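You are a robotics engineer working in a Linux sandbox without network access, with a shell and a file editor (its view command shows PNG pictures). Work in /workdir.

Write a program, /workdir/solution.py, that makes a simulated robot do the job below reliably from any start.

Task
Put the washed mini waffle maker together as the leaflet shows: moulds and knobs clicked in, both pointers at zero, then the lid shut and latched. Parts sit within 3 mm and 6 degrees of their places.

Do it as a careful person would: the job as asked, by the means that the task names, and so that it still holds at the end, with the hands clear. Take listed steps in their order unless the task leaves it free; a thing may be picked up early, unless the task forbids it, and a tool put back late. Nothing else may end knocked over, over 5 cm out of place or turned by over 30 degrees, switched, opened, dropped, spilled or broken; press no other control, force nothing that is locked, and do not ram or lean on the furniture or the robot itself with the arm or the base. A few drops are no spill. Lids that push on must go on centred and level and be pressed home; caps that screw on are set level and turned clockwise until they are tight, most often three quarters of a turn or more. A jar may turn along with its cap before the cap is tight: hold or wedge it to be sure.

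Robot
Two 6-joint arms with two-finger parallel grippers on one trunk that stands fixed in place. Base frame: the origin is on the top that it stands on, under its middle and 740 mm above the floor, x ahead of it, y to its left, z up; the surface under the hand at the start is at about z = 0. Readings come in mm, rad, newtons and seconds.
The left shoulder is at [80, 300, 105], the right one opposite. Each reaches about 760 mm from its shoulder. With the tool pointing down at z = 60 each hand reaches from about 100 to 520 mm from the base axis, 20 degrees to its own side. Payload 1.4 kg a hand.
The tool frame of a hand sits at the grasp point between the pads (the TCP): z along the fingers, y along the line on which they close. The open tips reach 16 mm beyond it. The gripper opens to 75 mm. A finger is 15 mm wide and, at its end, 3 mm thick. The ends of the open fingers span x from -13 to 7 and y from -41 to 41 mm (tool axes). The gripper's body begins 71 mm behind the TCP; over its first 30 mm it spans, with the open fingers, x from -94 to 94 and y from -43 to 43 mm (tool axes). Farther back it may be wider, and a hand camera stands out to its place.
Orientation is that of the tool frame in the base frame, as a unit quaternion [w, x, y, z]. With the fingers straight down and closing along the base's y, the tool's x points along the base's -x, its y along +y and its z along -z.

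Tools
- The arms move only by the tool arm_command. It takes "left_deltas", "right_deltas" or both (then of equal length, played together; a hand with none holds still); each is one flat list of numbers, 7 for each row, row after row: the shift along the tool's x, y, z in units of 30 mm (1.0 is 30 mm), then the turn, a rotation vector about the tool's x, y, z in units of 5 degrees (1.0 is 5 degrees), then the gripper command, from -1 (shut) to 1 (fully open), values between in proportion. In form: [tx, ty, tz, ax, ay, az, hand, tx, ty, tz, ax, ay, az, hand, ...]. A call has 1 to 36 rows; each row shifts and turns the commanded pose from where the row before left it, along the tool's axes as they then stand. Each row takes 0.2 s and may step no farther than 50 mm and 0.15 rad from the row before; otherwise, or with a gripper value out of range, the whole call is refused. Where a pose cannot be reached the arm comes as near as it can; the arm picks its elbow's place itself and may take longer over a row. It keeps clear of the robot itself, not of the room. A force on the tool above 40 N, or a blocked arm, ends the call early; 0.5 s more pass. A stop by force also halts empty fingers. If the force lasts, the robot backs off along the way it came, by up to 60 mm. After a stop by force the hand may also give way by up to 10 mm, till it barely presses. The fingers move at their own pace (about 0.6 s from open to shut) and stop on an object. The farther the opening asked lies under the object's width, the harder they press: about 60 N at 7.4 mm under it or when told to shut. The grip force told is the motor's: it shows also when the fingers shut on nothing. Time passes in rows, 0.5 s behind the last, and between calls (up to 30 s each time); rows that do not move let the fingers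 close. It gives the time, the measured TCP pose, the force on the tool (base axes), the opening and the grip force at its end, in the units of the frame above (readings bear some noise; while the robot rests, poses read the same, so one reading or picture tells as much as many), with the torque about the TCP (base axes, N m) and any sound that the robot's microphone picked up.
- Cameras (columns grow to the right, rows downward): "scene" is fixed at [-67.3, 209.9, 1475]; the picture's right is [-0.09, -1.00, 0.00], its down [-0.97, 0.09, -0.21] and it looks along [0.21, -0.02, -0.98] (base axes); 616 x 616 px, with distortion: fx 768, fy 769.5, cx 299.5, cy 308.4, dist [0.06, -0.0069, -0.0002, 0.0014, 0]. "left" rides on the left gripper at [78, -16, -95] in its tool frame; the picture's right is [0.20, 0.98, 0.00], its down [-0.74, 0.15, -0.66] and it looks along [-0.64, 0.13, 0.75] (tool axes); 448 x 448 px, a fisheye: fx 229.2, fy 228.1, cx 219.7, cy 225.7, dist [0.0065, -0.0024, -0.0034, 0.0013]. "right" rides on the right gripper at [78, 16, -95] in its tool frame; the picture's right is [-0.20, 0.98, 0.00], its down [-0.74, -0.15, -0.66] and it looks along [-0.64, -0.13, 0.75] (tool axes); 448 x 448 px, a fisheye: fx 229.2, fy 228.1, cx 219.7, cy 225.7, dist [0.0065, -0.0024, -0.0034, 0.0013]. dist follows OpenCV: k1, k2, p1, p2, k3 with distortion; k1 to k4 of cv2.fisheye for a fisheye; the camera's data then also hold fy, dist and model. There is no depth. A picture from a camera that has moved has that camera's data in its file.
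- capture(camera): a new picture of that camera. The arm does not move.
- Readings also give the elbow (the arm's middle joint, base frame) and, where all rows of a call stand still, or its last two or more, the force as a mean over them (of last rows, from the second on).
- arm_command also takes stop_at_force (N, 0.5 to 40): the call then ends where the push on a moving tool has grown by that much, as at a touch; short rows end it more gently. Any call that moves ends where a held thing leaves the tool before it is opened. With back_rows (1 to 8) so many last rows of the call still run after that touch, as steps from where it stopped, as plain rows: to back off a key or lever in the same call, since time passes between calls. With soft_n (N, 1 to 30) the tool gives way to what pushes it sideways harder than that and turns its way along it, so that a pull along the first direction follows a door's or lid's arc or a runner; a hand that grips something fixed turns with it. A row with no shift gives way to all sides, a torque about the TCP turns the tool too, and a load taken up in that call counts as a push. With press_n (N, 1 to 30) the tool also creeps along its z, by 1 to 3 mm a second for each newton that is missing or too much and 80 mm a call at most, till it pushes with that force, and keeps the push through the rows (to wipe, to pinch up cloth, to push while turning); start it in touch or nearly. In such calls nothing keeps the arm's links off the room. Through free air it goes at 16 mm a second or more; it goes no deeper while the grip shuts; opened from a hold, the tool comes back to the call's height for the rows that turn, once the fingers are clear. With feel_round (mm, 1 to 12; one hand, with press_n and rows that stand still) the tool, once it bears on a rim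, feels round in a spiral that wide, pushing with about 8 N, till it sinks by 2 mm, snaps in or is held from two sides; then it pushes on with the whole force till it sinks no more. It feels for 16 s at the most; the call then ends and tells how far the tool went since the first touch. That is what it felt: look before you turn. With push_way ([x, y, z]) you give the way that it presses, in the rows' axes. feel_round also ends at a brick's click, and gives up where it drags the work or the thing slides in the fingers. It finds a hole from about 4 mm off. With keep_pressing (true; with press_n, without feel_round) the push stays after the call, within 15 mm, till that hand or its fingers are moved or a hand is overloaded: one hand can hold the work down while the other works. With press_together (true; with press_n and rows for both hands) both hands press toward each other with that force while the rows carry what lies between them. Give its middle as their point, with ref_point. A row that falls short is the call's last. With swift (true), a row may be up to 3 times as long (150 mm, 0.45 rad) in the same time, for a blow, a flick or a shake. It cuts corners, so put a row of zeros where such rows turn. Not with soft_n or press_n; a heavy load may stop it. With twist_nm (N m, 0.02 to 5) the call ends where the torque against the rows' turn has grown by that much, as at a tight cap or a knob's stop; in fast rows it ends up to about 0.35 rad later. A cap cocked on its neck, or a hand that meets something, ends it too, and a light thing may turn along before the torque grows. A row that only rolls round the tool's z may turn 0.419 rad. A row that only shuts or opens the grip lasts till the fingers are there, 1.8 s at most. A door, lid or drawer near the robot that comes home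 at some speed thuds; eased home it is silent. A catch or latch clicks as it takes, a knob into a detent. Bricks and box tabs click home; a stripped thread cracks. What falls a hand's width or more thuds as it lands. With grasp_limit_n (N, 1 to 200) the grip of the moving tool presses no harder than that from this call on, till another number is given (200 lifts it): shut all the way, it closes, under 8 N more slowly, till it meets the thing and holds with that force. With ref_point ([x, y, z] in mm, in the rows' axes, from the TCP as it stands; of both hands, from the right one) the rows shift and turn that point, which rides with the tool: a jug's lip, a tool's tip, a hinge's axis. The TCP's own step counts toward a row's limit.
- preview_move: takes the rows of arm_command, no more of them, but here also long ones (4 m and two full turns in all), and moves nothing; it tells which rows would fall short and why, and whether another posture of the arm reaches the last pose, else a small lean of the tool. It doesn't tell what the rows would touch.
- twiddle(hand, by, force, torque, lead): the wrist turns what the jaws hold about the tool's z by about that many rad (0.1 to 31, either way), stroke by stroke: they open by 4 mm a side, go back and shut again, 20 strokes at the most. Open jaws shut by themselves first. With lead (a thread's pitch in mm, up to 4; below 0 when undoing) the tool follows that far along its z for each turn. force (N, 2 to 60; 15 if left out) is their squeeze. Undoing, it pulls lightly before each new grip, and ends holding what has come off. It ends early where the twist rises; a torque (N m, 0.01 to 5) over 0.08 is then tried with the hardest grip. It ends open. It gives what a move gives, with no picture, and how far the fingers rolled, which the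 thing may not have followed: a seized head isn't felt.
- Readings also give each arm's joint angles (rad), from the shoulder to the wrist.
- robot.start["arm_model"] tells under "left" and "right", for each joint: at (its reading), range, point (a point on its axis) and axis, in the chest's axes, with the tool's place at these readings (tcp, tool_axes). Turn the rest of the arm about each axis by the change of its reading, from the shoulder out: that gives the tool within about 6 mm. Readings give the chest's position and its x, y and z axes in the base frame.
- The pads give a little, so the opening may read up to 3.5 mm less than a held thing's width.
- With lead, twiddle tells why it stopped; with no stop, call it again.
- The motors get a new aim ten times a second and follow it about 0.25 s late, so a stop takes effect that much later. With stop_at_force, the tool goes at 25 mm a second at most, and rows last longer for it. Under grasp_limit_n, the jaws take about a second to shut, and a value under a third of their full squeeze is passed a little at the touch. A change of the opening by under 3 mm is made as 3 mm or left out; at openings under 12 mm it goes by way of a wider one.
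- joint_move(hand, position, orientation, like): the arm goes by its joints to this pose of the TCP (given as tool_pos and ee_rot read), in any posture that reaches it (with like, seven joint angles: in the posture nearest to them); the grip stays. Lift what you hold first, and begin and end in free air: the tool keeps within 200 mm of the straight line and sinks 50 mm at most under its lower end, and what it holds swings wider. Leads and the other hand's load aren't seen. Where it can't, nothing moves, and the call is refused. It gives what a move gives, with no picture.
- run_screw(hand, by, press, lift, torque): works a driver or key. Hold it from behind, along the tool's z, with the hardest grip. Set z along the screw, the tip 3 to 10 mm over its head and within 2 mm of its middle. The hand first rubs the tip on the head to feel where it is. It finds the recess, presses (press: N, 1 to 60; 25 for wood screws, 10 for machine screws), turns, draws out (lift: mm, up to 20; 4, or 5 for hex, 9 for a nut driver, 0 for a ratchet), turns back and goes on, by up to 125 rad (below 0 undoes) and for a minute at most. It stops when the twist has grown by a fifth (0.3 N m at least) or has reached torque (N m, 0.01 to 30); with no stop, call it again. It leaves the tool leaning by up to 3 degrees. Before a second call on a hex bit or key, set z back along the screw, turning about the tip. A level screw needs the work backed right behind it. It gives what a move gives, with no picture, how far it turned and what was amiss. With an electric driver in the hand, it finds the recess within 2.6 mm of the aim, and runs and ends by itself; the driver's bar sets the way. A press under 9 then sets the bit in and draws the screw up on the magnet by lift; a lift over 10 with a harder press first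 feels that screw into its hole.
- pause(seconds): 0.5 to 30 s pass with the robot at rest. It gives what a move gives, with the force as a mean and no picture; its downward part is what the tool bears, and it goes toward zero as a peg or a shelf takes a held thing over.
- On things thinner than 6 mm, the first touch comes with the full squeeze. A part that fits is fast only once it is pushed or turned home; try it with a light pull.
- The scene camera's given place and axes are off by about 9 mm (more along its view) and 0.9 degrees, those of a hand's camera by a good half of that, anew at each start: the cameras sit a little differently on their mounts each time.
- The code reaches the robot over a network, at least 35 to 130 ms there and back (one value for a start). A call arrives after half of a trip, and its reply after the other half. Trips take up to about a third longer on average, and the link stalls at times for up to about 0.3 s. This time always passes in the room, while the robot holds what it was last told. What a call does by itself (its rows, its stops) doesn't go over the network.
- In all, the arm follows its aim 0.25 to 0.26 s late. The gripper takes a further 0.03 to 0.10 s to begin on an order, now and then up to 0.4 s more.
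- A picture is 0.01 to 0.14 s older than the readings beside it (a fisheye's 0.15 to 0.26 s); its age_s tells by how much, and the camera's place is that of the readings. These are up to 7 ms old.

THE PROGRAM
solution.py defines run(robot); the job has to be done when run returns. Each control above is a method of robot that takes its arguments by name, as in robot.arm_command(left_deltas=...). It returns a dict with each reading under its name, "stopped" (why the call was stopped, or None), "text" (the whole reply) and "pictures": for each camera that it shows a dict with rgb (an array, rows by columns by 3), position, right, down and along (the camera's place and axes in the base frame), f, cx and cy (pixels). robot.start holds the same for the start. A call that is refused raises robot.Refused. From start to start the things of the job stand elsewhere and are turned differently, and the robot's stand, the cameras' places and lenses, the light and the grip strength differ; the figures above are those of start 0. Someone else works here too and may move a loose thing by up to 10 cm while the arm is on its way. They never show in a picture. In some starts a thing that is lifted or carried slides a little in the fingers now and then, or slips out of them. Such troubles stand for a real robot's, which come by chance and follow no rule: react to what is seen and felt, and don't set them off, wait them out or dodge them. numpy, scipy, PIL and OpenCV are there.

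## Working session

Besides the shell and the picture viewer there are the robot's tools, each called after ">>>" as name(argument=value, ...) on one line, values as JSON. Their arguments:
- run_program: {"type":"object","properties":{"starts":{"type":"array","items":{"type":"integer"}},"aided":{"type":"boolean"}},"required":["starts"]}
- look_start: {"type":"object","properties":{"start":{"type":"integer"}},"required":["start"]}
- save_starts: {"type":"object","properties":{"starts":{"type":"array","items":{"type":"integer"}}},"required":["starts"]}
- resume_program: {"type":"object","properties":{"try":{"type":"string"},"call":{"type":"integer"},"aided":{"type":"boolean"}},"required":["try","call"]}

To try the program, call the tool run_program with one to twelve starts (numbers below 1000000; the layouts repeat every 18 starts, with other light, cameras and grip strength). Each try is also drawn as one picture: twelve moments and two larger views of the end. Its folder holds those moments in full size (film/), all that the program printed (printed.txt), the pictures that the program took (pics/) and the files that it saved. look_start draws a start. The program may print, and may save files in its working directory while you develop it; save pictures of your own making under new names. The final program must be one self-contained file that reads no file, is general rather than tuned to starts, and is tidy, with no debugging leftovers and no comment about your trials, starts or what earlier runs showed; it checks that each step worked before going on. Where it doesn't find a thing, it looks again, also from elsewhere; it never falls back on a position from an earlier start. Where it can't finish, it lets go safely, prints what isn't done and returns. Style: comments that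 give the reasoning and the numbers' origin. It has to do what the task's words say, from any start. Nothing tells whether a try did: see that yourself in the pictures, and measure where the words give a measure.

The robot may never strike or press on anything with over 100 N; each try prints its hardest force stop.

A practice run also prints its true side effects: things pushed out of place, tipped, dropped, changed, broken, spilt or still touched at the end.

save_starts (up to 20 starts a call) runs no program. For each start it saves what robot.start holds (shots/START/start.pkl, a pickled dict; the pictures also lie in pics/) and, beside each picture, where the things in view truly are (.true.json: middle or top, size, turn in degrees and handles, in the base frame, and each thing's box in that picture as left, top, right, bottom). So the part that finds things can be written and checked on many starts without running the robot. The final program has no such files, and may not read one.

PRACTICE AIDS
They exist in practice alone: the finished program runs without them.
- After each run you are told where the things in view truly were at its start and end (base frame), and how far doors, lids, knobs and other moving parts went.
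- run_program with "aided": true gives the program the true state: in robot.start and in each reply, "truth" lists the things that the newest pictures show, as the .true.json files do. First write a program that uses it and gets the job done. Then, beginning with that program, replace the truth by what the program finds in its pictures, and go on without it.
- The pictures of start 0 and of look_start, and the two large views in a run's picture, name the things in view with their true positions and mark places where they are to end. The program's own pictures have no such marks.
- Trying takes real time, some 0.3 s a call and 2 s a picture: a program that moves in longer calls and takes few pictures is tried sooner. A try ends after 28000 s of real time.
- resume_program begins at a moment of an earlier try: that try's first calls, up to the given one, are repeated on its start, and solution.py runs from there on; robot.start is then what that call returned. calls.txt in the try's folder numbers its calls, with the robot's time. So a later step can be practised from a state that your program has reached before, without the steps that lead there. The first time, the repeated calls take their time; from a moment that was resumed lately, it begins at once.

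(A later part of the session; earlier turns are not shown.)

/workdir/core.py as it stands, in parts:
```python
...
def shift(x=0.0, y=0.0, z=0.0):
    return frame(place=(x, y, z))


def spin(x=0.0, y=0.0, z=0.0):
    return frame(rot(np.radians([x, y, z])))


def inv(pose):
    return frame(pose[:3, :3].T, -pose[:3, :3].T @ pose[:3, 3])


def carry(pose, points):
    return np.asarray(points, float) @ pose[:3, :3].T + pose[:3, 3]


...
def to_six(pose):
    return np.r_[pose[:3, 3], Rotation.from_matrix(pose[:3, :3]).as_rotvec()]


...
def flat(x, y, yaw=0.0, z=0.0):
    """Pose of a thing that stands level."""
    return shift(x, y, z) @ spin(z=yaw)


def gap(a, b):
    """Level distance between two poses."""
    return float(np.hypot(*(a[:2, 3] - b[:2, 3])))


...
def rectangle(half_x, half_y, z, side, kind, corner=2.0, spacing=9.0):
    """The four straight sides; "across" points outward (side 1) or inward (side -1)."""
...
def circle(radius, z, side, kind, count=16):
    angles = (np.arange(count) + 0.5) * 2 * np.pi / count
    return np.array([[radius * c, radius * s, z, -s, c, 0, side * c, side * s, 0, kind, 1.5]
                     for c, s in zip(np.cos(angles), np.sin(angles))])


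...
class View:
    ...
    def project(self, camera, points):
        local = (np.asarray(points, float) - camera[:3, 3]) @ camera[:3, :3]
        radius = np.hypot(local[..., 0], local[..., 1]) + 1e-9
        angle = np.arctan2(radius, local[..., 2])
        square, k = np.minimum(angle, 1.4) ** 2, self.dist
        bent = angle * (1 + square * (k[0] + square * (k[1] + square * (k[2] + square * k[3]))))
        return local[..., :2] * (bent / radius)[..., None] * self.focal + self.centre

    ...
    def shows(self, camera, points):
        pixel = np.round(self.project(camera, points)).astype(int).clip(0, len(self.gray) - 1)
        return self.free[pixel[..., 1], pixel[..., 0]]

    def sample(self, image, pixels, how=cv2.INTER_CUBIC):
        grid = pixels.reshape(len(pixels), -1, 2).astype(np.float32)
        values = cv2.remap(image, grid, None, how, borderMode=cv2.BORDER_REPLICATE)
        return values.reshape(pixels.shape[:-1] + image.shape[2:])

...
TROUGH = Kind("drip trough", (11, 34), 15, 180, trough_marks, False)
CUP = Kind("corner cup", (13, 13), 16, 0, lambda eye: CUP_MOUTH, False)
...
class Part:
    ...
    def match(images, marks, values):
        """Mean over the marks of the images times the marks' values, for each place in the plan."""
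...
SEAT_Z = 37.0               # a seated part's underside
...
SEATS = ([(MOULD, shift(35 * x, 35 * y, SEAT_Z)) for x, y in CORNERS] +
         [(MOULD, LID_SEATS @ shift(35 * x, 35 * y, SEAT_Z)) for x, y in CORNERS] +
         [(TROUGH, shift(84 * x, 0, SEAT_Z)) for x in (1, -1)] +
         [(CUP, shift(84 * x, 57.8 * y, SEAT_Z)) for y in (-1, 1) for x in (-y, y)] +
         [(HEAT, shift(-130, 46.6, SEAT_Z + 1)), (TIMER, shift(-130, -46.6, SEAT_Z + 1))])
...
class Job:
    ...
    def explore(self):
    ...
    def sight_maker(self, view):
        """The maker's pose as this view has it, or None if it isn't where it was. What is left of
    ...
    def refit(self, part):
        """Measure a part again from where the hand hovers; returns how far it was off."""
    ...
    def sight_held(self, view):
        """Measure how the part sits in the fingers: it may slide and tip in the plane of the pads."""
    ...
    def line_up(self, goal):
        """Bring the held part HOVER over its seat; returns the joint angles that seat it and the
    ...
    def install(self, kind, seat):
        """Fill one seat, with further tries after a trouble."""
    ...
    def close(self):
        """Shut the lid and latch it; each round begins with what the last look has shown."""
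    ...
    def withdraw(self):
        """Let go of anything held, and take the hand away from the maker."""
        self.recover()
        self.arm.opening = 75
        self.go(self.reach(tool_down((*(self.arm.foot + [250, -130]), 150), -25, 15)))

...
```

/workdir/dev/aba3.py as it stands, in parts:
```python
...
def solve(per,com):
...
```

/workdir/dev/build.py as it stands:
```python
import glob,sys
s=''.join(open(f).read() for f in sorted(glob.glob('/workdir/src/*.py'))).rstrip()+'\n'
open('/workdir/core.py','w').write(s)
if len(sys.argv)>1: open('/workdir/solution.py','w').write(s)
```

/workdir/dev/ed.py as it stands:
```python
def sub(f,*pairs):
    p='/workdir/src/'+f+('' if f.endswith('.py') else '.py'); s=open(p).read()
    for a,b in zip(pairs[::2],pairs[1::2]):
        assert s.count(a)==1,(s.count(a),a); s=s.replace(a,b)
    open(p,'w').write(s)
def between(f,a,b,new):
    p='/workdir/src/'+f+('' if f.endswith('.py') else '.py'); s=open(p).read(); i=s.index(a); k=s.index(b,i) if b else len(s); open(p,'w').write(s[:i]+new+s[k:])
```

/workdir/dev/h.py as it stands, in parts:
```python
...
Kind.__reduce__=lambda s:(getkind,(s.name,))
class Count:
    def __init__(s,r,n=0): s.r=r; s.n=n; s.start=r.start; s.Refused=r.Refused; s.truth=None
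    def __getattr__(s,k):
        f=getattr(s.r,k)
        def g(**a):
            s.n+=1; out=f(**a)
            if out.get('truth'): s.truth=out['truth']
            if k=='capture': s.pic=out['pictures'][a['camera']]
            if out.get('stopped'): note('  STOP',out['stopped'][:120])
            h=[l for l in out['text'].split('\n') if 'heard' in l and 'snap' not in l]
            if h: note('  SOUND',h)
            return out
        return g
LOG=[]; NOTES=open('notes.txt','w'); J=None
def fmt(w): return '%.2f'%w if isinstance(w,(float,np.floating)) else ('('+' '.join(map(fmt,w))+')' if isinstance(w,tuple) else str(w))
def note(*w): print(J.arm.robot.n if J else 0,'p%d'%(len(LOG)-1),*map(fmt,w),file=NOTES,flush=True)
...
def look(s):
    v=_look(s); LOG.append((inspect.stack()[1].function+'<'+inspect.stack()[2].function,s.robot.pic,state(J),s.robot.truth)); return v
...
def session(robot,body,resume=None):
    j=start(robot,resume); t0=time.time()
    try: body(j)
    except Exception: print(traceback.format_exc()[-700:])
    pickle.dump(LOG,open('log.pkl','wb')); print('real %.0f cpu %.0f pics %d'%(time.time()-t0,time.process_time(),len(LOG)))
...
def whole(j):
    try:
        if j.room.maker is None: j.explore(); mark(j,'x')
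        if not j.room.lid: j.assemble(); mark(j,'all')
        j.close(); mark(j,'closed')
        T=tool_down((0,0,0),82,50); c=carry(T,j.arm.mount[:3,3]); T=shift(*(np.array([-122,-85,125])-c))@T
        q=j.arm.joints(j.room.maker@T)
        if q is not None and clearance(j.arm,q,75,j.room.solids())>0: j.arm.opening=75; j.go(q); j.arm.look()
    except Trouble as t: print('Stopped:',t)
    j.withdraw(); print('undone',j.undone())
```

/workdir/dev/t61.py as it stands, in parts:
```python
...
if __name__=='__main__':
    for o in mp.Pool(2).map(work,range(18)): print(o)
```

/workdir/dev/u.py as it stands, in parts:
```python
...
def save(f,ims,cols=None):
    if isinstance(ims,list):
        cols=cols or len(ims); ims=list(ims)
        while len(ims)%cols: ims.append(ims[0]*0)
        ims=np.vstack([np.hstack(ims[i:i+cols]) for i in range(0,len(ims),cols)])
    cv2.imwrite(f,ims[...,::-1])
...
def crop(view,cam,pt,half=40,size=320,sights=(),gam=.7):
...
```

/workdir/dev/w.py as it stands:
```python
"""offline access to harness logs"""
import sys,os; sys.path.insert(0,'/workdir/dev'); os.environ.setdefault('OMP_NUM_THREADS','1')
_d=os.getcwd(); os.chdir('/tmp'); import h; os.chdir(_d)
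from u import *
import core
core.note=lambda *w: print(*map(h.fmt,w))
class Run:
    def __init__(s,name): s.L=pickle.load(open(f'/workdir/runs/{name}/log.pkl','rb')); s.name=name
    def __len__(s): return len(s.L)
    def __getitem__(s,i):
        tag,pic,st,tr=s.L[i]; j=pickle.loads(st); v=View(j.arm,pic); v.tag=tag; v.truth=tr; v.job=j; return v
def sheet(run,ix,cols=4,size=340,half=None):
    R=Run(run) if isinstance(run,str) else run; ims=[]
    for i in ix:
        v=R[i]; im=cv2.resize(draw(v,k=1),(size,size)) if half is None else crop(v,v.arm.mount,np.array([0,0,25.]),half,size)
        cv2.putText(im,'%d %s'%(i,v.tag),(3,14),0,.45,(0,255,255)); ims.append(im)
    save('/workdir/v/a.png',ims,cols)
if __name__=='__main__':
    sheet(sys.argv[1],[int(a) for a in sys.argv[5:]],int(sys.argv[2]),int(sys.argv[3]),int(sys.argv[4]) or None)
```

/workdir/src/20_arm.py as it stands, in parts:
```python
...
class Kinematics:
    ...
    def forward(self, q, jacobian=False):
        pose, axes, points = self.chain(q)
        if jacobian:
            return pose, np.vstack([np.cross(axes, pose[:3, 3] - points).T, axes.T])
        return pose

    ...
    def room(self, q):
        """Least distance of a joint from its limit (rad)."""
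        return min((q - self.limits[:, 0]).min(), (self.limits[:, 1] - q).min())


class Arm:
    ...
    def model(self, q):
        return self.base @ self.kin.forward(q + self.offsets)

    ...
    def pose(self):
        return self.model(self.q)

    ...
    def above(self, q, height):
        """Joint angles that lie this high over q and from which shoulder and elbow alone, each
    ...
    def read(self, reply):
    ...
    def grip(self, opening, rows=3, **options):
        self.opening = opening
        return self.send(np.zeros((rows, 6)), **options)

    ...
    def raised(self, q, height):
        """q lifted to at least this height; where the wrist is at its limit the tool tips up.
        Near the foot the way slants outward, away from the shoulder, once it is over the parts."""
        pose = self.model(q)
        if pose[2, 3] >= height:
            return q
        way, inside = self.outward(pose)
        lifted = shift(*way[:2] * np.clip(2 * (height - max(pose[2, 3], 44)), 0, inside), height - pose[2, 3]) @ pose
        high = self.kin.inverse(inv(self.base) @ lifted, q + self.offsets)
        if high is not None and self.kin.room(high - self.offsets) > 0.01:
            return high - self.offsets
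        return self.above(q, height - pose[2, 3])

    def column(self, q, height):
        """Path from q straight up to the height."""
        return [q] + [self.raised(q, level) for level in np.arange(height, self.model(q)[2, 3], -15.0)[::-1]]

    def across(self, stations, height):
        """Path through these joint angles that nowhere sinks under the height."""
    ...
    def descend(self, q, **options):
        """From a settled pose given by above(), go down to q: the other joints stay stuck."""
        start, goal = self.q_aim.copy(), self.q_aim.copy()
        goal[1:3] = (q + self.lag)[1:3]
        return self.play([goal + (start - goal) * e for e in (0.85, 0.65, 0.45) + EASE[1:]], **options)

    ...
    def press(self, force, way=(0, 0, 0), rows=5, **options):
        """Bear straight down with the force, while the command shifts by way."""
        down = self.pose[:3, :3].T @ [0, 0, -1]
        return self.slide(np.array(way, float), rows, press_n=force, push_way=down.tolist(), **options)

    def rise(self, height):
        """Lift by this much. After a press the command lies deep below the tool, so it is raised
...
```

```bash
cd /workdir/dev; cat > e15.py <<'E'
from ed import *
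sub('20_arm','''            return high - self.offsets
        return self.above(q, height - pose[2, 3])
''','''            return high - self.offsets
        if not inside:
            return self.above(q, height - pose[2, 3])
        for share in np.r_[np.linspace(0.2, 1, 5), 1]:      # by the three big joints alone
            miss = (pose + share * (lifted - pose) - self.model(q))[:3, 3]
            q = q + np.r_[np.linalg.solve(self.kin.forward(q + self.offsets, True)[1][:3, :3], miss), 0, 0, 0]
        return q
''')
E
python e15.py; python build.py; sed 's/range(18)/(0,2,6,8,9)/' t61.py > t61b.py; python t61b.py | sed 's/moul r[56][0-9][0-9] [^;]*; //g; s/ ([0-9]* [0-9]s)//g'
python - <<'E'
s=open('/workdir/dev/h.py').read()
s=s.replace("            if h: note('  SOUND',h)\n","            if h: note('  SOUND',h)\n            odd=[l for l in out['text'].split('\\n') if l and ':' not in l[:26] and l[:20] not in SEEN]\n            for l in odd: SEEN.add(l[:20]); note('  TEXT',k,l[:200])\n").replace("class Count:","SEEN=set()\nclass Count:")
open('/workdir/dev/h.py','w').write(s)
E
cat > x1.py <<'E'
from h import *
_put=Job.put; N=[0]
def tr(j,kind,goal,tag):
    v=j.arm.look(); T=j.arm.robot.truth or []
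    T=T['things'] if isinstance(T,dict) else T
    c=(j.room.maker@goal)[:2,3]; P=[t for t in T if t['name']==kind.name and t['centre'][2]>30]
    if not P: return note('  TRUE',tag,'none')
    t=min(P,key=lambda t:np.hypot(*(np.array(t['centre'][:2])-c))); note('  TRUE',tag,t['centre'],t['tilt'],t['foot_top_z'])
def put(j,plan):
    arm,kind=j.arm,j.held.kind
    if kind.clicks: return _put(j,plan)
    N[0]+=1; var=(N[0]+int(arm.kin.rest[0]*1e3)+int(j.room.wall))%2
    if var: arm.grip(0,4,grasp_limit_n=40)
    q,maker=j.line_up(plan.goal); arm.descend(q)
    off=lambda: to_six(inv(maker@plan.goal)@arm.pose@j.held.pose)*[1,1,1,57,57,57]
    note('  down V%d'%var,off(),arm.width); tr(j,kind,plan.goal,'down')
    if var:
        arm.press(12); note('  press',off()); tr(j,kind,plan.goal,'press'); arm.press(3)
    arm.grip(plan.width+8); j.held=None; tr(j,kind,plan.goal,'open')
    arm.rise(25); tr(j,kind,plan.goal,'up')
Job.put=put
def body(j):
    j.sits=lambda v,parts,s=j.sits: (s(v,parts),parts)[1]
    try:
        j.explore()
        for k,s in SEATS[8:]:
            try: j.install(k,s)
            except Trouble as t: note('GAVE UP',t)
        j.close(); print('closed')
    except Trouble as t: print('Stopped:',t)
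    j.withdraw()
E
sed -i 's/    j.sits=lambda v,parts,s=j.sits: (s(v,parts),parts)\[1\]/    Job.sits=lambda s,v,parts,f=Job.sits: (f(s,v,parts),parts)[1]/' x1.py
cat > ../solution.py <<'E'
import sys; sys.path.insert(0,'/workdir/dev')
from x1 import *
def run(robot): session(robot,body)
E
```

```text
0: drip r97 LIFT lean 31 16/26; 
2: drip r110 LIFT lean 31 17/24; corn r146 c7 27/41; moul r420 DRAG lean 0 254/248; 
6: drip r87 LIFT lean 31 5/11; corn r168 c5 40/54; corn r141 c10 21/36; 
8: drip r115 c68 28/11; corn r166 c5 42/56; 
9: drip r98 LIFT lean 18 6/10; corn r155 c4 22/35; heat r155 c18 31/41; 
```

>>> run_program(starts=[54,60,65,69], aided=true)

```text
start 54: the program ran to its end; ended at 875 s after 469 calls; force stops 0; side effects: none; picture: runs/038_start54/film.png
truly, at the start (base frame, mm): mini waffle maker middle [382.0, 513.0, 28.0], turned -92.0 degrees; drip trough middle [260.0, 326.0, 8.0], turned -91.0 degrees; drip trough middle [153.0, 271.0, 8.0], turned -58.0 degrees; corner cup middle [180.0, 443.0, 8.0], turned -62.0 degrees; corner cup middle [256.0, 239.0, 8.0], turned -72.0 degrees; corner cup middle [358.0, 185.0, 8.0], turned -87.0 degrees; corner cup middle [485.0, 183.0, 8.0], turned -100.0 degrees; mini mould middle [132.0, 112.0, 7.0], turned -80.0 degrees; mini mould middle [239.0, 34.0, 7.0], turned -120.0 degrees; mini mould middle [416.0, 185.0, 7.0], turned -95.0 degrees; mini mould middle [339.0, 13.0, 7.0], turned -100.0 degrees; mini mould middle [380.0, 90.0, 7.0], turned -81.0 degrees; mini mould middle [418.0, 4.0, 7.0], turned -90.0 degrees; mini mould middle [532.0, 89.0, 7.0], turned -96.0 degrees; mini mould middle [520.0, 10.0, 7.0], turned -98.0 degrees; heat knob middle [312.0,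 207.0, 9.0], turned -92.0 degrees
truly, at the end (base frame, mm): mini waffle maker middle [382.0, 483.0, 28.0], turned -93.0 degrees; drip trough middle [323.0, 495.0, 44.0], turned -93.0 degrees; corner cup middle [350.0, 598.0, 8.0], turned 46.0 degrees; corner cup middle [320.0, 437.0, 44.0], turned -104.0 degrees; mini mould middle [132.0, 112.0, 7.0], turned -80.0 degrees; mini mould middle [239.0, 34.0, 7.0], turned -120.0 degrees; mini mould middle [416.0, 185.0, 7.0], turned -95.0 degrees; mini mould middle [339.0, 13.0, 7.0], turned -100.0 degrees; mini mould middle [380.0, 90.0, 7.0], turned -81.0 degrees; mini mould middle [418.0, 4.0, 7.0], turned -90.0 degrees; mini mould middle [532.0, 89.0, 7.0], turned -96.0 degrees; mini mould middle [520.0, 10.0, 7.0], turned -98.0 degrees; heat knob middle [279.0, 544.0, 46.0], turned -94.0 degrees; timer knob middle [274.0, 450.0, 46.0], turned -93.0 degrees; raspberry middle [403.0, -170.0, 14.0], turned 63.0 degrees; big waffle middle [358.0, -410.0, 19.0], turned -90.0 degrees
Trying again: the fingers missed the drip trough
closed
real 845 cpu 84 pics 94

start 60: the program ran to its end; ended at 1031 s after 478 calls; force stops 0; side effects: none; picture: runs/038_start60/film.png
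truly, at the start (base frame, mm): mini waffle maker middle [382.0, 488.0, 28.0], turned -92.0 degrees; drip trough middle [185.0, 434.0, 8.0], turned -89.0 degrees; drip trough middle [146.0, 312.0, 8.0], turned -88.0 degrees; corner cup middle [226.0, 325.0, 8.0], turned -70.0 degrees; corner cup middle [163.0, 203.0, 8.0], turned -56.0 degrees; corner cup middle [257.0, 243.0, 8.0], turned -62.0 degrees; corner cup middle [485.0, 194.0, 8.0], turned -94.0 degrees; mini mould middle [264.0, 93.0, 7.0], turned -90.0 degrees; mini mould middle [132.0, 120.0, 7.0], turned -101.0 degrees; mini mould middle [409.0, 163.0, 7.0], turned -99.0 degrees; mini mould middle [327.0, 10.0, 7.0], turned -82.0 degrees; mini mould middle [383.0, 86.0, 7.0], turned -94.0 degrees; mini mould middle [415.0, 8.0, 7.0], turned -93.0 degrees; mini mould middle [495.0, 99.0, 7.0], turned -87.0 degrees; mini mould middle [584.0, 63.0, 7.0], turned -76.0 degrees; heat knob middle [229.0, 187.0, 9.0], turned -72.0 degrees
truly, at the end (base frame, mm): mini waffle maker middle [382.0, 466.0, 28.0], turned -91.0 degrees; drip trough middle [146.0, 312.0, 8.0], turned -88.0 degrees; corner cup middle [323.0, 534.0, 44.0], turned -138.0 degrees; corner cup middle [320.0, 418.0, 44.0], turned 6.0 degrees; mini mould middle [264.0, 93.0, 7.0], turned -90.0 degrees; mini mould middle [132.0, 120.0, 7.0], turned -101.0 degrees; mini mould middle [409.0, 163.0, 7.0], turned -99.0 degrees; mini mould middle [327.0, 10.0, 7.0], turned -82.0 degrees; mini mould middle [383.0, 86.0, 7.0], turned -94.0 degrees; mini mould middle [415.0, 8.0, 7.0], turned -93.0 degrees; mini mould middle [495.0, 99.0, 7.0], turned -87.0 degrees; mini mould middle [584.0, 63.0, 7.0], turned -76.0 degrees; heat knob middle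 [277.0, 523.0, 46.0], turned -92.0 degrees; timer knob middle [275.0, 429.0, 46.0], turned -91.0 degrees; raspberry middle [403.0, -170.0, 14.0], turned 63.0 degrees; big waffle middle [358.0, -410.0, 19.0], turned -90.0 degrees
Trying again: the corner cup has shifted in the fingers
closed
real 983 cpu 128 pics 106

start 65: the program ran to its end; ended at 823 s after 437 calls; force stops 0; side effects: none; picture: runs/038_start65/film.png
truly, at the start (base frame, mm): mini waffle maker middle [388.0, 477.0, 28.0], turned -92.0 degrees; drip trough middle [202.0, 415.0, 8.0], turned -98.0 degrees; drip trough middle [261.0, 221.0, 8.0], turned -92.0 degrees; corner cup middle [139.0, 417.0, 8.0], turned -118.0 degrees; corner cup middle [175.0, 299.0, 8.0], turned -110.0 degrees; corner cup middle [373.0, 187.0, 8.0], turned -101.0 degrees; corner cup middle [446.0, 165.0, 8.0], turned -111.0 degrees; mini mould middle [208.0, 92.0, 7.0], turned -82.0 degrees; mini mould middle [196.0, 14.0, 7.0], turned -97.0 degrees; mini mould middle [337.0, 77.0, 7.0], turned -99.0 degrees; mini mould middle [333.0, 4.0, 7.0], turned -90.0 degrees; mini mould middle [432.0, 83.0, 7.0], turned -88.0 degrees; mini mould middle [423.0, 7.0, 7.0], turned -91.0 degrees; mini mould middle [625.0, 100.0, 7.0], turned -101.0 degrees; mini mould middle [537.0, 71.0, 7.0], turned -124.0 degrees; heat knob middle [215.0, 184.0, 9.0], turned -100.0 degrees
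truly, at the end (base frame, mm): mini waffle maker middle [388.0, 464.0, 28.0], turned -93.0 degrees; drip trough middle [329.0, 476.0, 44.0], turned -93.0 degrees; corner cup middle [326.0, 418.0, 44.0], turned -151.0 degrees; corner cup middle [332.0, 534.0, 44.0], turned 124.0 degrees; mini mould middle [208.0, 92.0, 7.0], turned -82.0 degrees; mini mould middle [196.0, 14.0, 7.0], turned -97.0 degrees; mini mould middle [337.0, 77.0, 7.0], turned -99.0 degrees; mini mould middle [333.0, 4.0, 7.0], turned -90.0 degrees; mini mould middle [432.0, 83.0, 7.0], turned -88.0 degrees; mini mould middle [423.0, 7.0, 7.0], turned -91.0 degrees; mini mould middle [625.0, 100.0, 7.0], turned -101.0 degrees; mini mould middle [537.0, 71.0, 7.0], turned -124.0 degrees; heat knob middle [285.0, 525.0, 46.0], turned -89.0 degrees; timer knob middle [281.0, 431.0, 46.0], turned -94.0 degrees; big waffle middle [358.0, -410.0, 19.0], turned -90.0 degrees; raspberry middle [403.0, -170.0, 14.0], turned 63.0 degrees
closed
real 820 cpu 72 pics 93

start 69: the program ran to its end; ended at 1195 s after 666 calls; force stops 0; side effects: none; picture: runs/038_start69/film.png
truly, at the start (base frame, mm): mini waffle maker middle [352.0, 510.0, 28.0], turned -84.0 degrees; drip trough middle [168.0, 452.0, 8.0], turned -83.0 degrees; drip trough middle [263.0, 247.0, 8.0], turned -92.0 degrees; corner cup middle [162.0, 310.0, 8.0], turned -57.0 degrees; corner cup middle [326.0, 122.0, 8.0], turned -110.0 degrees; corner cup middle [473.0, 158.0, 8.0], turned -74.0 degrees; mini mould middle [156.0, 132.0, 7.0], turned -91.0 degrees; mini mould middle [216.0, 8.0, 7.0], turned -55.0 degrees; mini mould middle [400.0, 195.0, 7.0], turned -110.0 degrees; mini mould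 middle [315.0, 41.0, 7.0], turned -99.0 degrees; mini mould middle [421.0, 90.0, 7.0], turned -96.0 degrees; mini mould middle [409.0, 3.0, 7.0], turned -81.0 degrees; mini mould middle [509.0, 79.0, 7.0], turned -85.0 degrees; mini mould middle [612.0, 3.0, 7.0], turned -119.0 degrees; heat knob middle [154.0, 250.0, 9.0], turned -119.0 degrees; timer knob middle [251.0, 146.0, 9.0], turned -119.0 degrees
truly, at the end (base frame, mm): mini waffle maker middle [359.0, 473.0, 28.0], turned -92.0 degrees; drip trough middle [300.0, 484.0, 44.0], turned -92.0 degrees; corner cup middle [302.0, 541.0, 44.0], turned 155.0 degrees; corner cup middle [298.0, 426.0, 44.0], turned 12.0 degrees; mini mould middle [156.0, 132.0, 7.0], turned -91.0 degrees; mini mould middle [216.0, 8.0, 7.0], turned -55.0 degrees; mini mould middle [401.0, 185.0, 7.0], turned -99.0 degrees; mini mould middle [315.0, 41.0, 7.0], turned -99.0 degrees; mini mould middle [421.0, 90.0, 7.0], turned -96.0 degrees; mini mould middle [409.0, 3.0, 7.0], turned -81.0 degrees; mini mould middle [509.0, 79.0, 7.0], turned -85.0 degrees; mini mould middle [612.0, 3.0, 7.0], turned -119.0 degrees; heat knob middle [255.0, 532.0, 46.0], turned -93.0 degrees; timer knob middle [252.0, 438.0, 46.0], turned -92.0 degrees; big waffle middle [358.0, -410.0, 19.0], turned -90.0 degrees; raspberry middle [403.0, -170.0, 14.0], turned 63.0 degrees
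Trying again: the latch did not click
Trying again: the latch did not click
Trying again: the latch did not click
Trying again: the latch did not click
Trying again: the latch did not click
Stopped: the lid could not be shut and latched
real 1159 cpu 114 pics 109
```

```bash
cd /workdir/runs
python - <<'E'
import re
for s in (54,60,65,69):
    print('==',s); line=''
    for l in open(f'/workdir/runs/038_start{s}/notes.txt'):
        w=l.split(None,2); t=w[2].strip()
        if re.match('(drip|corner).* from',t): print(line); line=w[1]+' '+re.sub(r' +',' ',re.sub(r'from.*cost','c',t))[:44].replace('drip trough','T').replace('corner cup','C').replace('pitch','p')
        elif t.startswith('down V'): line+=' '+t[5:7]+str([round(float(x),1) for x in re.findall(r'-?\d+\.\d*',t)[:3]])+' w'+t[-5:-1]
        elif t.startswith('TRUE'):
            n=re.findall(r'-?\d+\.?\d*',t); line+=' %s:%s'%(t.split()[1][0],'none' if not n else '%d/%d'%(float(n[2]),float(n[3])))
        elif re.match('TROUBLE|GAVE|TEXT|STOP|SOUND',t): line+='\n    '+w[1]+' '+t[:150]
        elif 'knob [' in t: break
    print(line)
E
```

```text
== 54

    p-1 TEXT arm_command left joints allow a turn about the tool's z of: [2.094, -2.094]
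    p-1 TEXT capture taken
p15 T [84. 0.] c 24.24 p 10.00 V1[1.2, -0.1, 6.2] w21.1 d:51/2 p:44/0 o:44/0 u:44/0
    p25 TROUBLE the fingers missed the drip trough
    p27 TEXT arm_command left hand out of reach, approached as far as the arm can: row 2 (row 2: joint 4 at its end (1 is at the shoulder); short by 7.0 mm an
p28 T [-84. 0.] c 4.31 p 5.00 V0[0.1, 0.2, 1.9] w67.7 d:47/1 o:44/0 u:44/0
p36 C [ 84. -57.8] c 2.89 p 5.00 V1[-1.2, 1.0, 1.2] w23.1 d:48/0 p:48/1 o:46/12 u:46/12
p45 C [-84. -57.8] c 6.46 p 5.00 V0[-0.9, 0.8, 1.3] w25.1 d:46/1 o:44/0 u:44/0
p59 C [-84. 57.8] c 15.83 p 24.00 V1[1.1, -0.0, 9.3] w23.1 d:48/4 p:48/0 o:44/0 u:44/0
p68 C [84. 57.8] c 11.17 p 20.00 V0[-0.1, 0.6, 3.7] w23.4 d:48/0 o:46/11 u:46/11
== 60

    p-1 TEXT arm_command left joints allow a turn about the tool's z of: [2.094, -2.094]
    p-1 TEXT capture taken
p20 T [84. 0.] c 5.14 p 5.00 V0[1.0, 0.1, 0.2] w67.5 d:44/0 o:44/0
    p26 TEXT arm_command left hand out of reach, approached as far as the arm can: row 2 (row 2: joint 4 at its end (1 is at the shoulder); short by 7.0 mm an u:44/0
    p47 GAVE UP a drip trough could not be put into its seat
p48 C [ 84. -57.8] c 6.85 p 5.00 V1[-0.7, 0.2, 2.0] w25.0 d:48/1 p:46/10 o:46/10 u:46/10
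p57 C [-84. -57.8] c 3.36 p 5.00 V0[0.8, -0.6, 4.9] w23.4 d:48/0 o:44/0 u:44/0
p65 C [-84. 57.8] c 8.45 p 5.00 V1[0.2, -1.0, 0.5] w23.0 d:48/0 p:48/2 o:46/10 u:46/10
p74 C [84. 57.8] c 18.84 p 20.00
    p76 TROUBLE the corner cup has shifted in the fingers
p77 C [84. 57.8] c 24.35 p 20.00 V1[-0.3, -0.9, -0.0] w23.0 d:49/0 p:47/1 o:44/0 u:44/0
== 65

    p-1 TEXT arm_command left joints allow a turn about the tool's z of: [2.094, -2.094]
    p-1 TEXT capture taken
p17 T [84. 0.] c 6.19 p 15.00 V1[-1.5, -0.6, 5.5] w67.2 d:48/2 p:44/0 o:44/0 u:44/0
p26 T [-84. 0.] c 7.04 p 5.00 V0[0.2, -0.8, 1.1] w67.8 d:47/1 o:44/0 u:44/0
p34 C [ 84. -57.8] c 6.36 p 10.00 V1[-1.0, 0.8, 2.8] w24.6 d:49/1 p:48/1 o:46/12 u:46/12
p43 C [-84. -57.8] c 7.97 p 5.00 V0[-0.3, 0.4, 2.0] w25.0 d:49/1 o:46/11 u:46/11
p51 C [-84. 57.8] c 63.90 p 15.00 V1[-0.4, 0.3, 2.6] w23.0 d:48/1 p:48/2 o:44/0 u:44/0
p65 C [84. 57.8] c 12.04 p 20.00 V0[0.1, -0.7, 0.3] w25.0 d:44/0 o:44/0 u:44/0
== 69

    p-1 TEXT arm_command left joints allow a turn about the tool's z of: [2.094, -2.094]
    p-1 TEXT capture taken
p15 T [84. 0.] c 5.88 p 15.00 V0[-0.8, -0.9, 4.9] w67.6 d:48/2 o:44/0 u:44/0
p23 T [-84. 0.] c 3.78 p 5.00 V1[-0.4, 0.5, 2.0] w67.0 d:47/2 p:44/0 o:44/0 u:44/0
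p32 C [ 84. -57.8] c 5.41 p 10.00 V0[-0.6, 0.8, 3.6] w24.9 d:47/1 o:44/0 u:44/0
p40 C [-84. -57.8] c 2.37 p 5.00 V1[-0.5, 0.8, 2.5] w24.1 d:47/1 p:44/0 o:44/0 u:44/0
p51 C [-84. 57.8] c 18.25 p 5.00 V0[-0.8, -0.1, 3.2] w23.8 d:45/1 o:44/0 u:44/0
p61 C [84. 57.8] c 7.77 p 20.00 V1[-0.2, 0.1, 4.5] w23.2 d:48/0 p:44/0 o:44/0 u:44/0
```

```bash
cd /workdir/dev; cat > t70.py <<'E'
from w import *
import re
core.note=lambda *a:None
def cases():
    out=[]
    for s in (54,60,65,69):
        run='038_start%d'%s; R=Run(run)
        for l in open(f'/workdir/runs/{run}/notes.txt'):
            w=l.split(None,2); t=w[2]
            m=re.match(r'(drip trough|corner cup) \[(.*?)\]',t)
            if m: kind=CUP if m[1][0]=='c' else TROUGH; seat=shift(*map(float,m[2].split()),SEAT_Z)
            if re.match(r'\s*TRUE (open|up)',t):
                n=re.findall(r'-?\d+\.?\d*',t); out.append((s,int(w[1][1:]),R[int(w[1][1:])],kind,seat,float(n[3])>5,t.split()[1]))
    for s,idx in ((60,((69,84,0,1),(70,84,0,1),(79,-84,0,0),(84,84,-57.8,1),(85,84,-57.8,1),(94,-84,-57.8,0),(99,-84,57.8,0))),(65,((73,84,0,1),(78,-84,0,1),(83,84,-57.8,1),(84,84,-57.8,1),(89,-84,-57.8,0),(90,-84,-57.8,0),(91,-84,-57.8,0))),(68,((65,84,0,1),)),(69,((82,84,0,0),)),(54,((64,84,0,0),(65,84,0,0)))):
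        R=Run('037_start%d'%s)
        for i,x,y,b in idx: out.append((s+100,i,R[i],CUP if y else TROUGH,shift(x,y,SEAT_Z),bool(b),'up'))
    return out
if __name__=='__main__':
    C=[c for c in cases() if c[6]=='open' and c[3] is CUP]; C.sort(key=lambda c:-c[5]); ims=[]
    for s,i,v,kind,seat,b,tag in C:
        M=v.job.sight_maker(v); M=v.job.room.maker if M is None else M; P=M@seat; im=crop(v,v.camera,P[:3,3]+[0,0,9],36,216)
        cv2.putText(im,'%d %d %s'%(s,i,'TILT' if b else ''),(3,14),0,.45,(0,255,255)); ims.append(im)
    save('/workdir/v/a.png',ims,8)
E
python t70.py; grep -n "def find_edges" -A28 ../src/30_vision.py
```

```text
108:    def find_edges(self, camera, marks, reach):
109-        """For each mark, the best edge of its kind within reach (pixels) across it: its place,
110-        the direction across in the picture, and its contrast relative to the brightness there."""
111-        blur, fine = max(0.8, reach / 5), 0.5
112-        along = marks[:, None, 3:6] * marks[:, 10, None, None] * np.linspace(-0.8, 0.8, 5)[:, None]
113-        pixels = self.project(camera, marks[:, None, :3] + along)
114-        across = (pixels[:, 4] - pixels[:, 0])[:, ::-1] * [-1, 1]
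115-        across /= np.linalg.norm(across, axis=1, keepdims=True) + 1e-9
116-        side = self.project(camera, marks[:, :3] + marks[:, 6:9] / 2) - pixels[:, 2]
117-        across *= np.where((side * across).sum(1, keepdims=True) < 0, -1, 1)
118-        steps = np.arange(-reach - 3, reach + 3.01, fine)
119-        profile = self.sample(self.gray, pixels[:, :, None] + across[:, None, None] * steps[:, None]).mean(1)
120-        slope = gaussian_filter1d(profile, blur / fine, order=1) * blur / fine
121-        bend = gaussian_filter1d(profile, blur / fine, order=2) * (blur / fine) ** 2
122-        kind = marks[:, 9:10]
123-        signal = np.where(kind == LINE, bend, np.where(kind == EITHER, np.abs(slope), slope * kind))
124-        contrast = (signal - (kind == LINE) * np.abs(slope) / 2) / (gaussian_filter1d(profile, 6) + 10)
125-        peak = (signal >= np.roll(signal, 1, 1)) & (signal > np.roll(signal, -1, 1)) & (np.abs(steps) <= reach)
126-        merit = np.where(peak, contrast * np.exp(-0.5 * (steps / reach) ** 2), 0)
127-        row, best = np.arange(len(marks)), merit.argmax(1).clip(1, len(steps) - 2)
128-        before, top, after = (signal[row, best + i] for i in (-1, 0, 1))
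129-        offset = steps[best] + fine * np.clip((before - after) / np.minimum(2 * (before + after) - 4 * top, -1e-9), -1, 1)
130-        return pixels[:, 2] + across * offset[:, None], across, np.where(merit[row, best] > 0, contrast[row, best], 0)
131-
132-
133-class Fit:
134-    """A thing's pose after fitting its marks to one or more views.
135-
136-    sights(pose) lists (view, camera, marks in the thing's own frame). The pose may leave the prior
```

View /workdir/v/a.png

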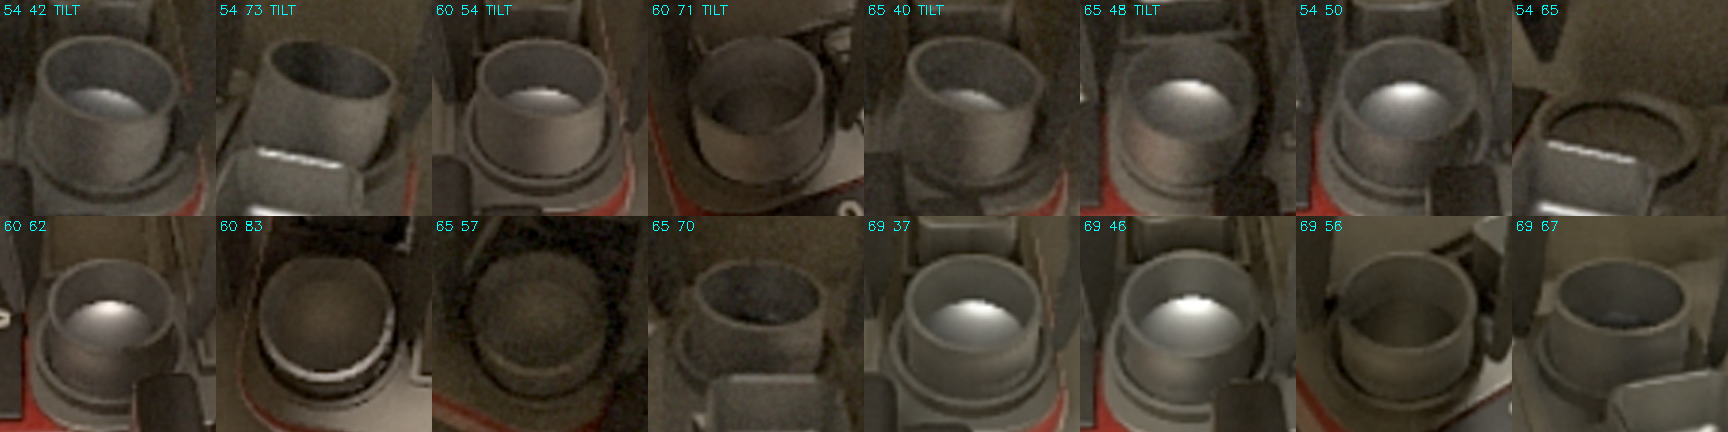

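```bash
cd /workdir/dev; cat > t71.py <<'E'
from t70 import *
def rimscore(v,kind,pose,ring,light,C):
    pts=carry(pose,ring[:,None,:3]+ring[:,None,6:9]*np.array([-1.4,0,1.4])[:,None])
    L=v.sample(light,v.project(v.camera,pts),cv2.INTER_LINEAR)
    return (np.tanh((L[:,1]-L[:,0])/C)+W*np.tanh((L[:,1]-L[:,2])/C)).mean()/(1+W)
W=float(sys.argv[1]); C=float(sys.argv[2])
rows=[]
for s,i,v,kind,seat,b,tag in cases():
    if (s,i) in((54,65),(54,66)): continue
    M=v.job.sight_maker(v)
    if M is None: print('no maker',s,i); continue
    P=M@seat
    ring=circle(12.4,16,1,0,48) if kind is CUP else rectangle(10.4,33.4,15,1,0,2,2)
    ring=ring[v.shows(v.camera,carry(P,ring[:,:3]))]
    light=cv2.GaussianBlur(np.log(v.gray+10),(0,0),.5)
    J=[shift(x,y,z) for x in(-.8,-.4,0,.4,.8) for y in(-.8,-.4,0,.4,.8) for z in (-1.5,-1,-.5)]
    a=max((rimscore(v,kind,P@j,ring,light,C),*j[:3,3]) for j in J)
    T=[]
    for h in range(0,360,30 if kind is CUP else 90):
        half=kind.half[int(h%180==90)]
        for e in (.8,1.5,2.2,3):
          for sd in (-.6,0,.6):
            for z in (.5,1,1.5):
                T.append((rimscore(v,kind,P@spin(z=h)@shift(e,sd,z)@spin(y=-np.degrees(4.3/(2*half-e)))@spin(z=-h),ring,light,C),h,e,z))
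    t=max(T); rows.append((kind.name[:1],tag,b,'%d/%d n%d %.2f %.2f h%d e%.1f (%.1f %.1f %.1f)'%(s,i,len(ring),a[0],t[0],t[1],t[2],*a[1:]),a[0],t[0]))
for k in 'cd':
  for b in (0,1):
    R=[r for r in rows if r[0]==k and r[2]==b]
    print(k,'tilted' if b else 'seated',' '.join('%s%.2f/%.2f'%(r[1][0],r[4],r[5]) for r in sorted(R,key=lambda r:r[4]-r[5])))
if len(sys.argv)>3:
    for r in rows:
        if (r[4]-r[5]>-.05) if r[2] else (r[4]-r[5]<.1): print(r[:4])
E
python t71.py 1 0.1 v; python w.py 038_start54 5 330 50 61 62 63 64 65; grep -A12 "p59 corner" ../runs/038_start54/notes.txt | cut -c1-110
```

```text
c seated o0.50/0.59 o0.81/0.84 u0.49/0.50 u0.63/0.64 u0.70/0.67 u0.54/0.46 u0.77/0.64 u0.64/0.50 o0.81/0.67 o0.65/0.49 o0.77/0.60 o0.61/0.43 u0.80/0.60 u0.90/0.70 u0.96/0.76 u0.86/0.65 u0.83/0.60 u0.92/0.70 o0.72/0.48 u0.81/0.57 o0.71/0.47 o0.68/0.41 u0.92/0.60
c tilted o0.31/0.68 u0.44/0.77 o0.27/0.58 u0.44/0.72 u0.53/0.79 o0.52/0.77 u0.43/0.68 o0.48/0.71 u0.45/0.64 u0.33/0.50 u0.36/0.52 u0.44/0.58 u0.38/0.52 u0.51/0.60 o0.57/0.64 o0.43/0.45
d seated u0.73/0.64 o0.77/0.61 u0.68/0.51 u0.63/0.43 u0.73/0.53 o0.59/0.35 u0.71/0.46 o0.70/0.44 u0.83/0.57 u0.70/0.40 u0.79/0.45 u0.87/0.52 u0.85/0.50 o0.86/0.51 o0.86/0.51 o0.76/0.39 u0.72/0.30 o0.90/0.45
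d tilted u0.33/0.56 u0.22/0.28 u0.71/0.73 u0.34/0.35 u0.34/0.30
('d', 'up', False, '54/22 n72 0.73 0.64 h90 e0.8 (-0.8 -0.8 -0.5)')
('c', 'open', False, '60/83 n48 0.81 0.84 h90 e3.0 (-0.4 -0.4 -1.5)')
('c', 'up', False, '60/84 n48 0.63 0.64 h30 e3.0 (0.4 -0.4 -1.5)')
('c', 'open', True, '65/48 n45 0.43 0.45 h240 e3.0 (-0.4 0.8 -1.5)')
('c', 'open', False, '65/57 n46 0.50 0.59 h120 e3.0 (0.0 -0.4 -1.5)')
('c', 'up', False, '65/58 n48 0.70 0.67 h120 e2.2 (0.4 -0.8 -1.5)')
('c', 'up', False, '65/71 n48 0.49 0.50 h120 e1.5 (0.4 0.8 -0.5)')
('d', 'up', True, '160/69 n78 0.34 0.35 h90 e0.8 (0.8 0.4 -0.5)')
('c', 'up', False, '160/99 n48 0.54 0.46 h270 e2.2 (0.0 0.4 -0.5)')
('d', 'up', True, '165/73 n78 0.34 0.30 h180 e1.5 (0.8 0.8 -0.5)')
('d', 'up', True, '168/65 n64 0.71 0.73 h270 e2.2 (0.4 0.8 -1.5)')
227 p59 corner cup [-84.   57.8] from [243.  236.2] cost 15.83 pitch 24.00
229 p60   refit 0.71 17 [-1.2 -1.4  0.4 -0.   0.  -0. ]
232 p60   gripped 23.40 [-0.2 -0.   0.7 -0.1 -0.2  0.1]
236 p61   held 0.83 10 4 [-0.5  0.1 -4.2  0.1  1.5 -0.3]
236 p61   maker 0.91 117 [ 2.5  3.8 -0.7  0.2 -0.3  0.3] [0.1 0.2 0.2]
238 p62   held 0.83 10 4 [-0.5  0.1 -4.2  0.2  1.5 -0.3]
238 p62   maker 0.67 73 [ 0.3 -0.4 -0.6  0.1 -0.   0.2] [0.1 0.3 0.2]
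239 p62   down V1 [ 1.1 -0.   9.3 -0.4 -1.  -0. ] 23.10
240 p63   TRUE down [325.0, 565.0, 48.0] 4 [39.0, 58.0]
241 p63   press [ 5.1 -1.5  8.2 -0.6 -1.8  0.2]
242 p64   TRUE press [327.0, 568.0, 48.0] 0 [40.0, 56.0]
245 p65   TRUE open [320.0, 438.0, 44.0] 0 [36.0, 52.0]
251 p66   TRUE up [320.0, 438.0, 44.0] 0 [36.0, 52.0]
```

View /workdir/v/a.png

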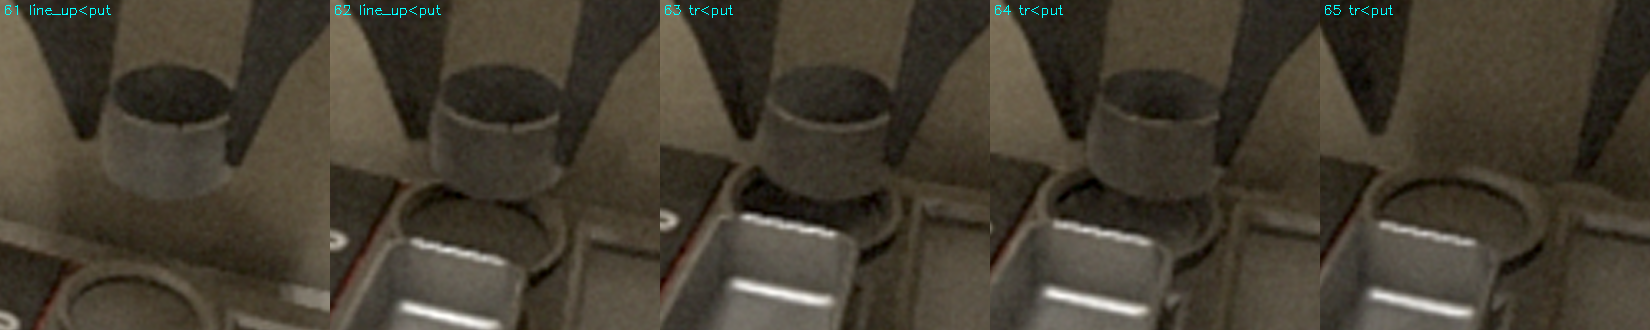

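```bash
cd /workdir/dev; cat > t72.py <<'E'
from w import *
core.note=lambda *a:None
for s in (54,60,65,69):
    R=Run('038_start%d'%s); o=''; lastg=None
    for i in range(len(R)):
        if not R.L[i][0].startswith('line_up'): continue
        v=R[i]; j=v.job; T=v.truth; T=T['things'] if isinstance(T,dict) else T
        if lastg is not None and np.allclose(lastg,j.gripped): continue
        lastg=j.gripped
        m=[t for t in T if 'waffle maker' in t['name'] and 'mini' in t['name']]; P=[t for t in T if t['name']==j.held.kind.name and t['centre'][2]>52]
        if not m or not P: continue
        try: j.sight_held(v)
        except Trouble: pass
        M=j.sight_maker(v)
        if M is None: continue
        Mt=flat(*m[0]['centre'][:2],m[0]['yaw']+90)@shift(23.5,11)
        c=carry(inv(j.arm.pose)@M@inv(Mt),P[0]['centre'])+0
        g=carry(j.gripped,(0,0,j.held.kind.height/2)); e=carry(j.held.pose,(0,0,j.held.kind.height/2))
        o+='%d%s p%.0f true%s est%s t%d; '%(i,j.held.kind.name[0],np.degrees(np.arccos(-j.gripped[2,2])),str((c-g).round().astype(int).tolist()).replace(',',''),str((e-g)[[0,2]].round().astype(int).tolist()).replace(',',''),P[0]['tilt'])
    print(s,o)
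E
python t72.py
```

```text
54 17d p10 true[3 0 -1] est[0 -1] t3; 30d p5 true[0 -3 -1] est[0 1] t6; 38c p5 true[5 0 0] est[0 3] t4; 47c p5 true[3 0 -1] est[0 -1] t7; 61c p24 true[-7 0 6] est[0 -4] t8; 70c p20 true[5 0 0] est[0 1] t4; 78h p5 true[0 0 0] est[0 0] t6; 
60 22d p5 true[1 -2 1] est[-1 1] t4; 50c p5 true[3 0 0] est[0 1] t4; 59c p5 true[0 0 1] est[0 -1] t7; 67c p5 true[3 -2 0] est[0 2] t6; 76c p19 true[2 0 1] est[0 0] t4; 79c p20 true[2 0 -1] est[0 0] t4; 88h p0 true[-1 -1 1] est[0 1] t6; 
65 19d p15 true[-1 -3 0] est[0 -1] t3; 28d p5 true[0 -1 -1] est[0 1] t6; 36c p10 true[5 0 -1] est[0 1] t4; 45c p5 true[4 1 -3] est[0 0] t7; 53c p15 true[1 1 -3] est[0 -2] t5; 67c p20 true[2 -2 0] est[0 0] t4; 75h p0 true[1 -1 -2] est[0 0] t6; 
69 17d p15 true[-1 -3 0] est[-1 -3] t4; 25d p5 true[0 -2 2] est[0 1] t7; 34c p10 true[3 1 1] est[0 0] t4; 42c p4 true[3 0 -3] est[0 -1] t7; 53c p4 true[-2 -1 2] est[0 -1] t5; 63c p20 true[3 -1 0] est[0 1] t4; 89h p4 true[-2 -1 2] est[0 0] t7; 
```

```bash
cd /workdir/dev; cat > t73.py <<'E'
from w import *
core.note=lambda *a:None
R=Run('038_start54'); ims=[]
for i in (60,62,69,71):
    v=R[i]; j=v.job; K=6; im=cv2.resize(v.rgb[:,:,::-1],None,fx=K,fy=K,interpolation=cv2.INTER_CUBIC); im=cv2.convertScaleAbs(im,alpha=1.8 if j.held else 1)
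    def dr(P,col):
        for p in v.project(v.camera,P): cv2.circle(im,tuple(((p+.5)*K).round().astype(int).tolist()),2,col,-1)
    if j.held:
        for pose,col in((j.gripped,(0,255,0)),(j.held.pose,(0,0,255))): dr(carry(j.arm.pose@pose,circle(12.4,16,1,0,24)[:,:3]),col)
        M=j.sight_maker(v); dr(carry(M@shift(-84 if i==62 else 84,57.8,40),circle(13.4,0,1,0,24)[:,:3]),(255,255,0))
    else:
        p=min((p for p in j.room.loose if p.kind is CUP),key=lambda p:gap(p.pose,j.arm.pose)); j.arm.look=lambda:v; j.refit(p); dr(carry(p.pose,circle(12.4,16,1,0,24)[:,:3]),(0,0,255))
    c=(v.project(j.arm.mount,np.array([[0,0,22.]]))[0]*K).astype(int); ims.append(im[c[1]-330:c[1]+330,c[0]-270:c[0]+270])
cv2.imwrite('/workdir/v/a.png',cv2.resize(np.hstack(ims),None,fx=.75,fy=.75,interpolation=cv2.INTER_AREA))
E
python t73.py
```

```text
(no output)
```

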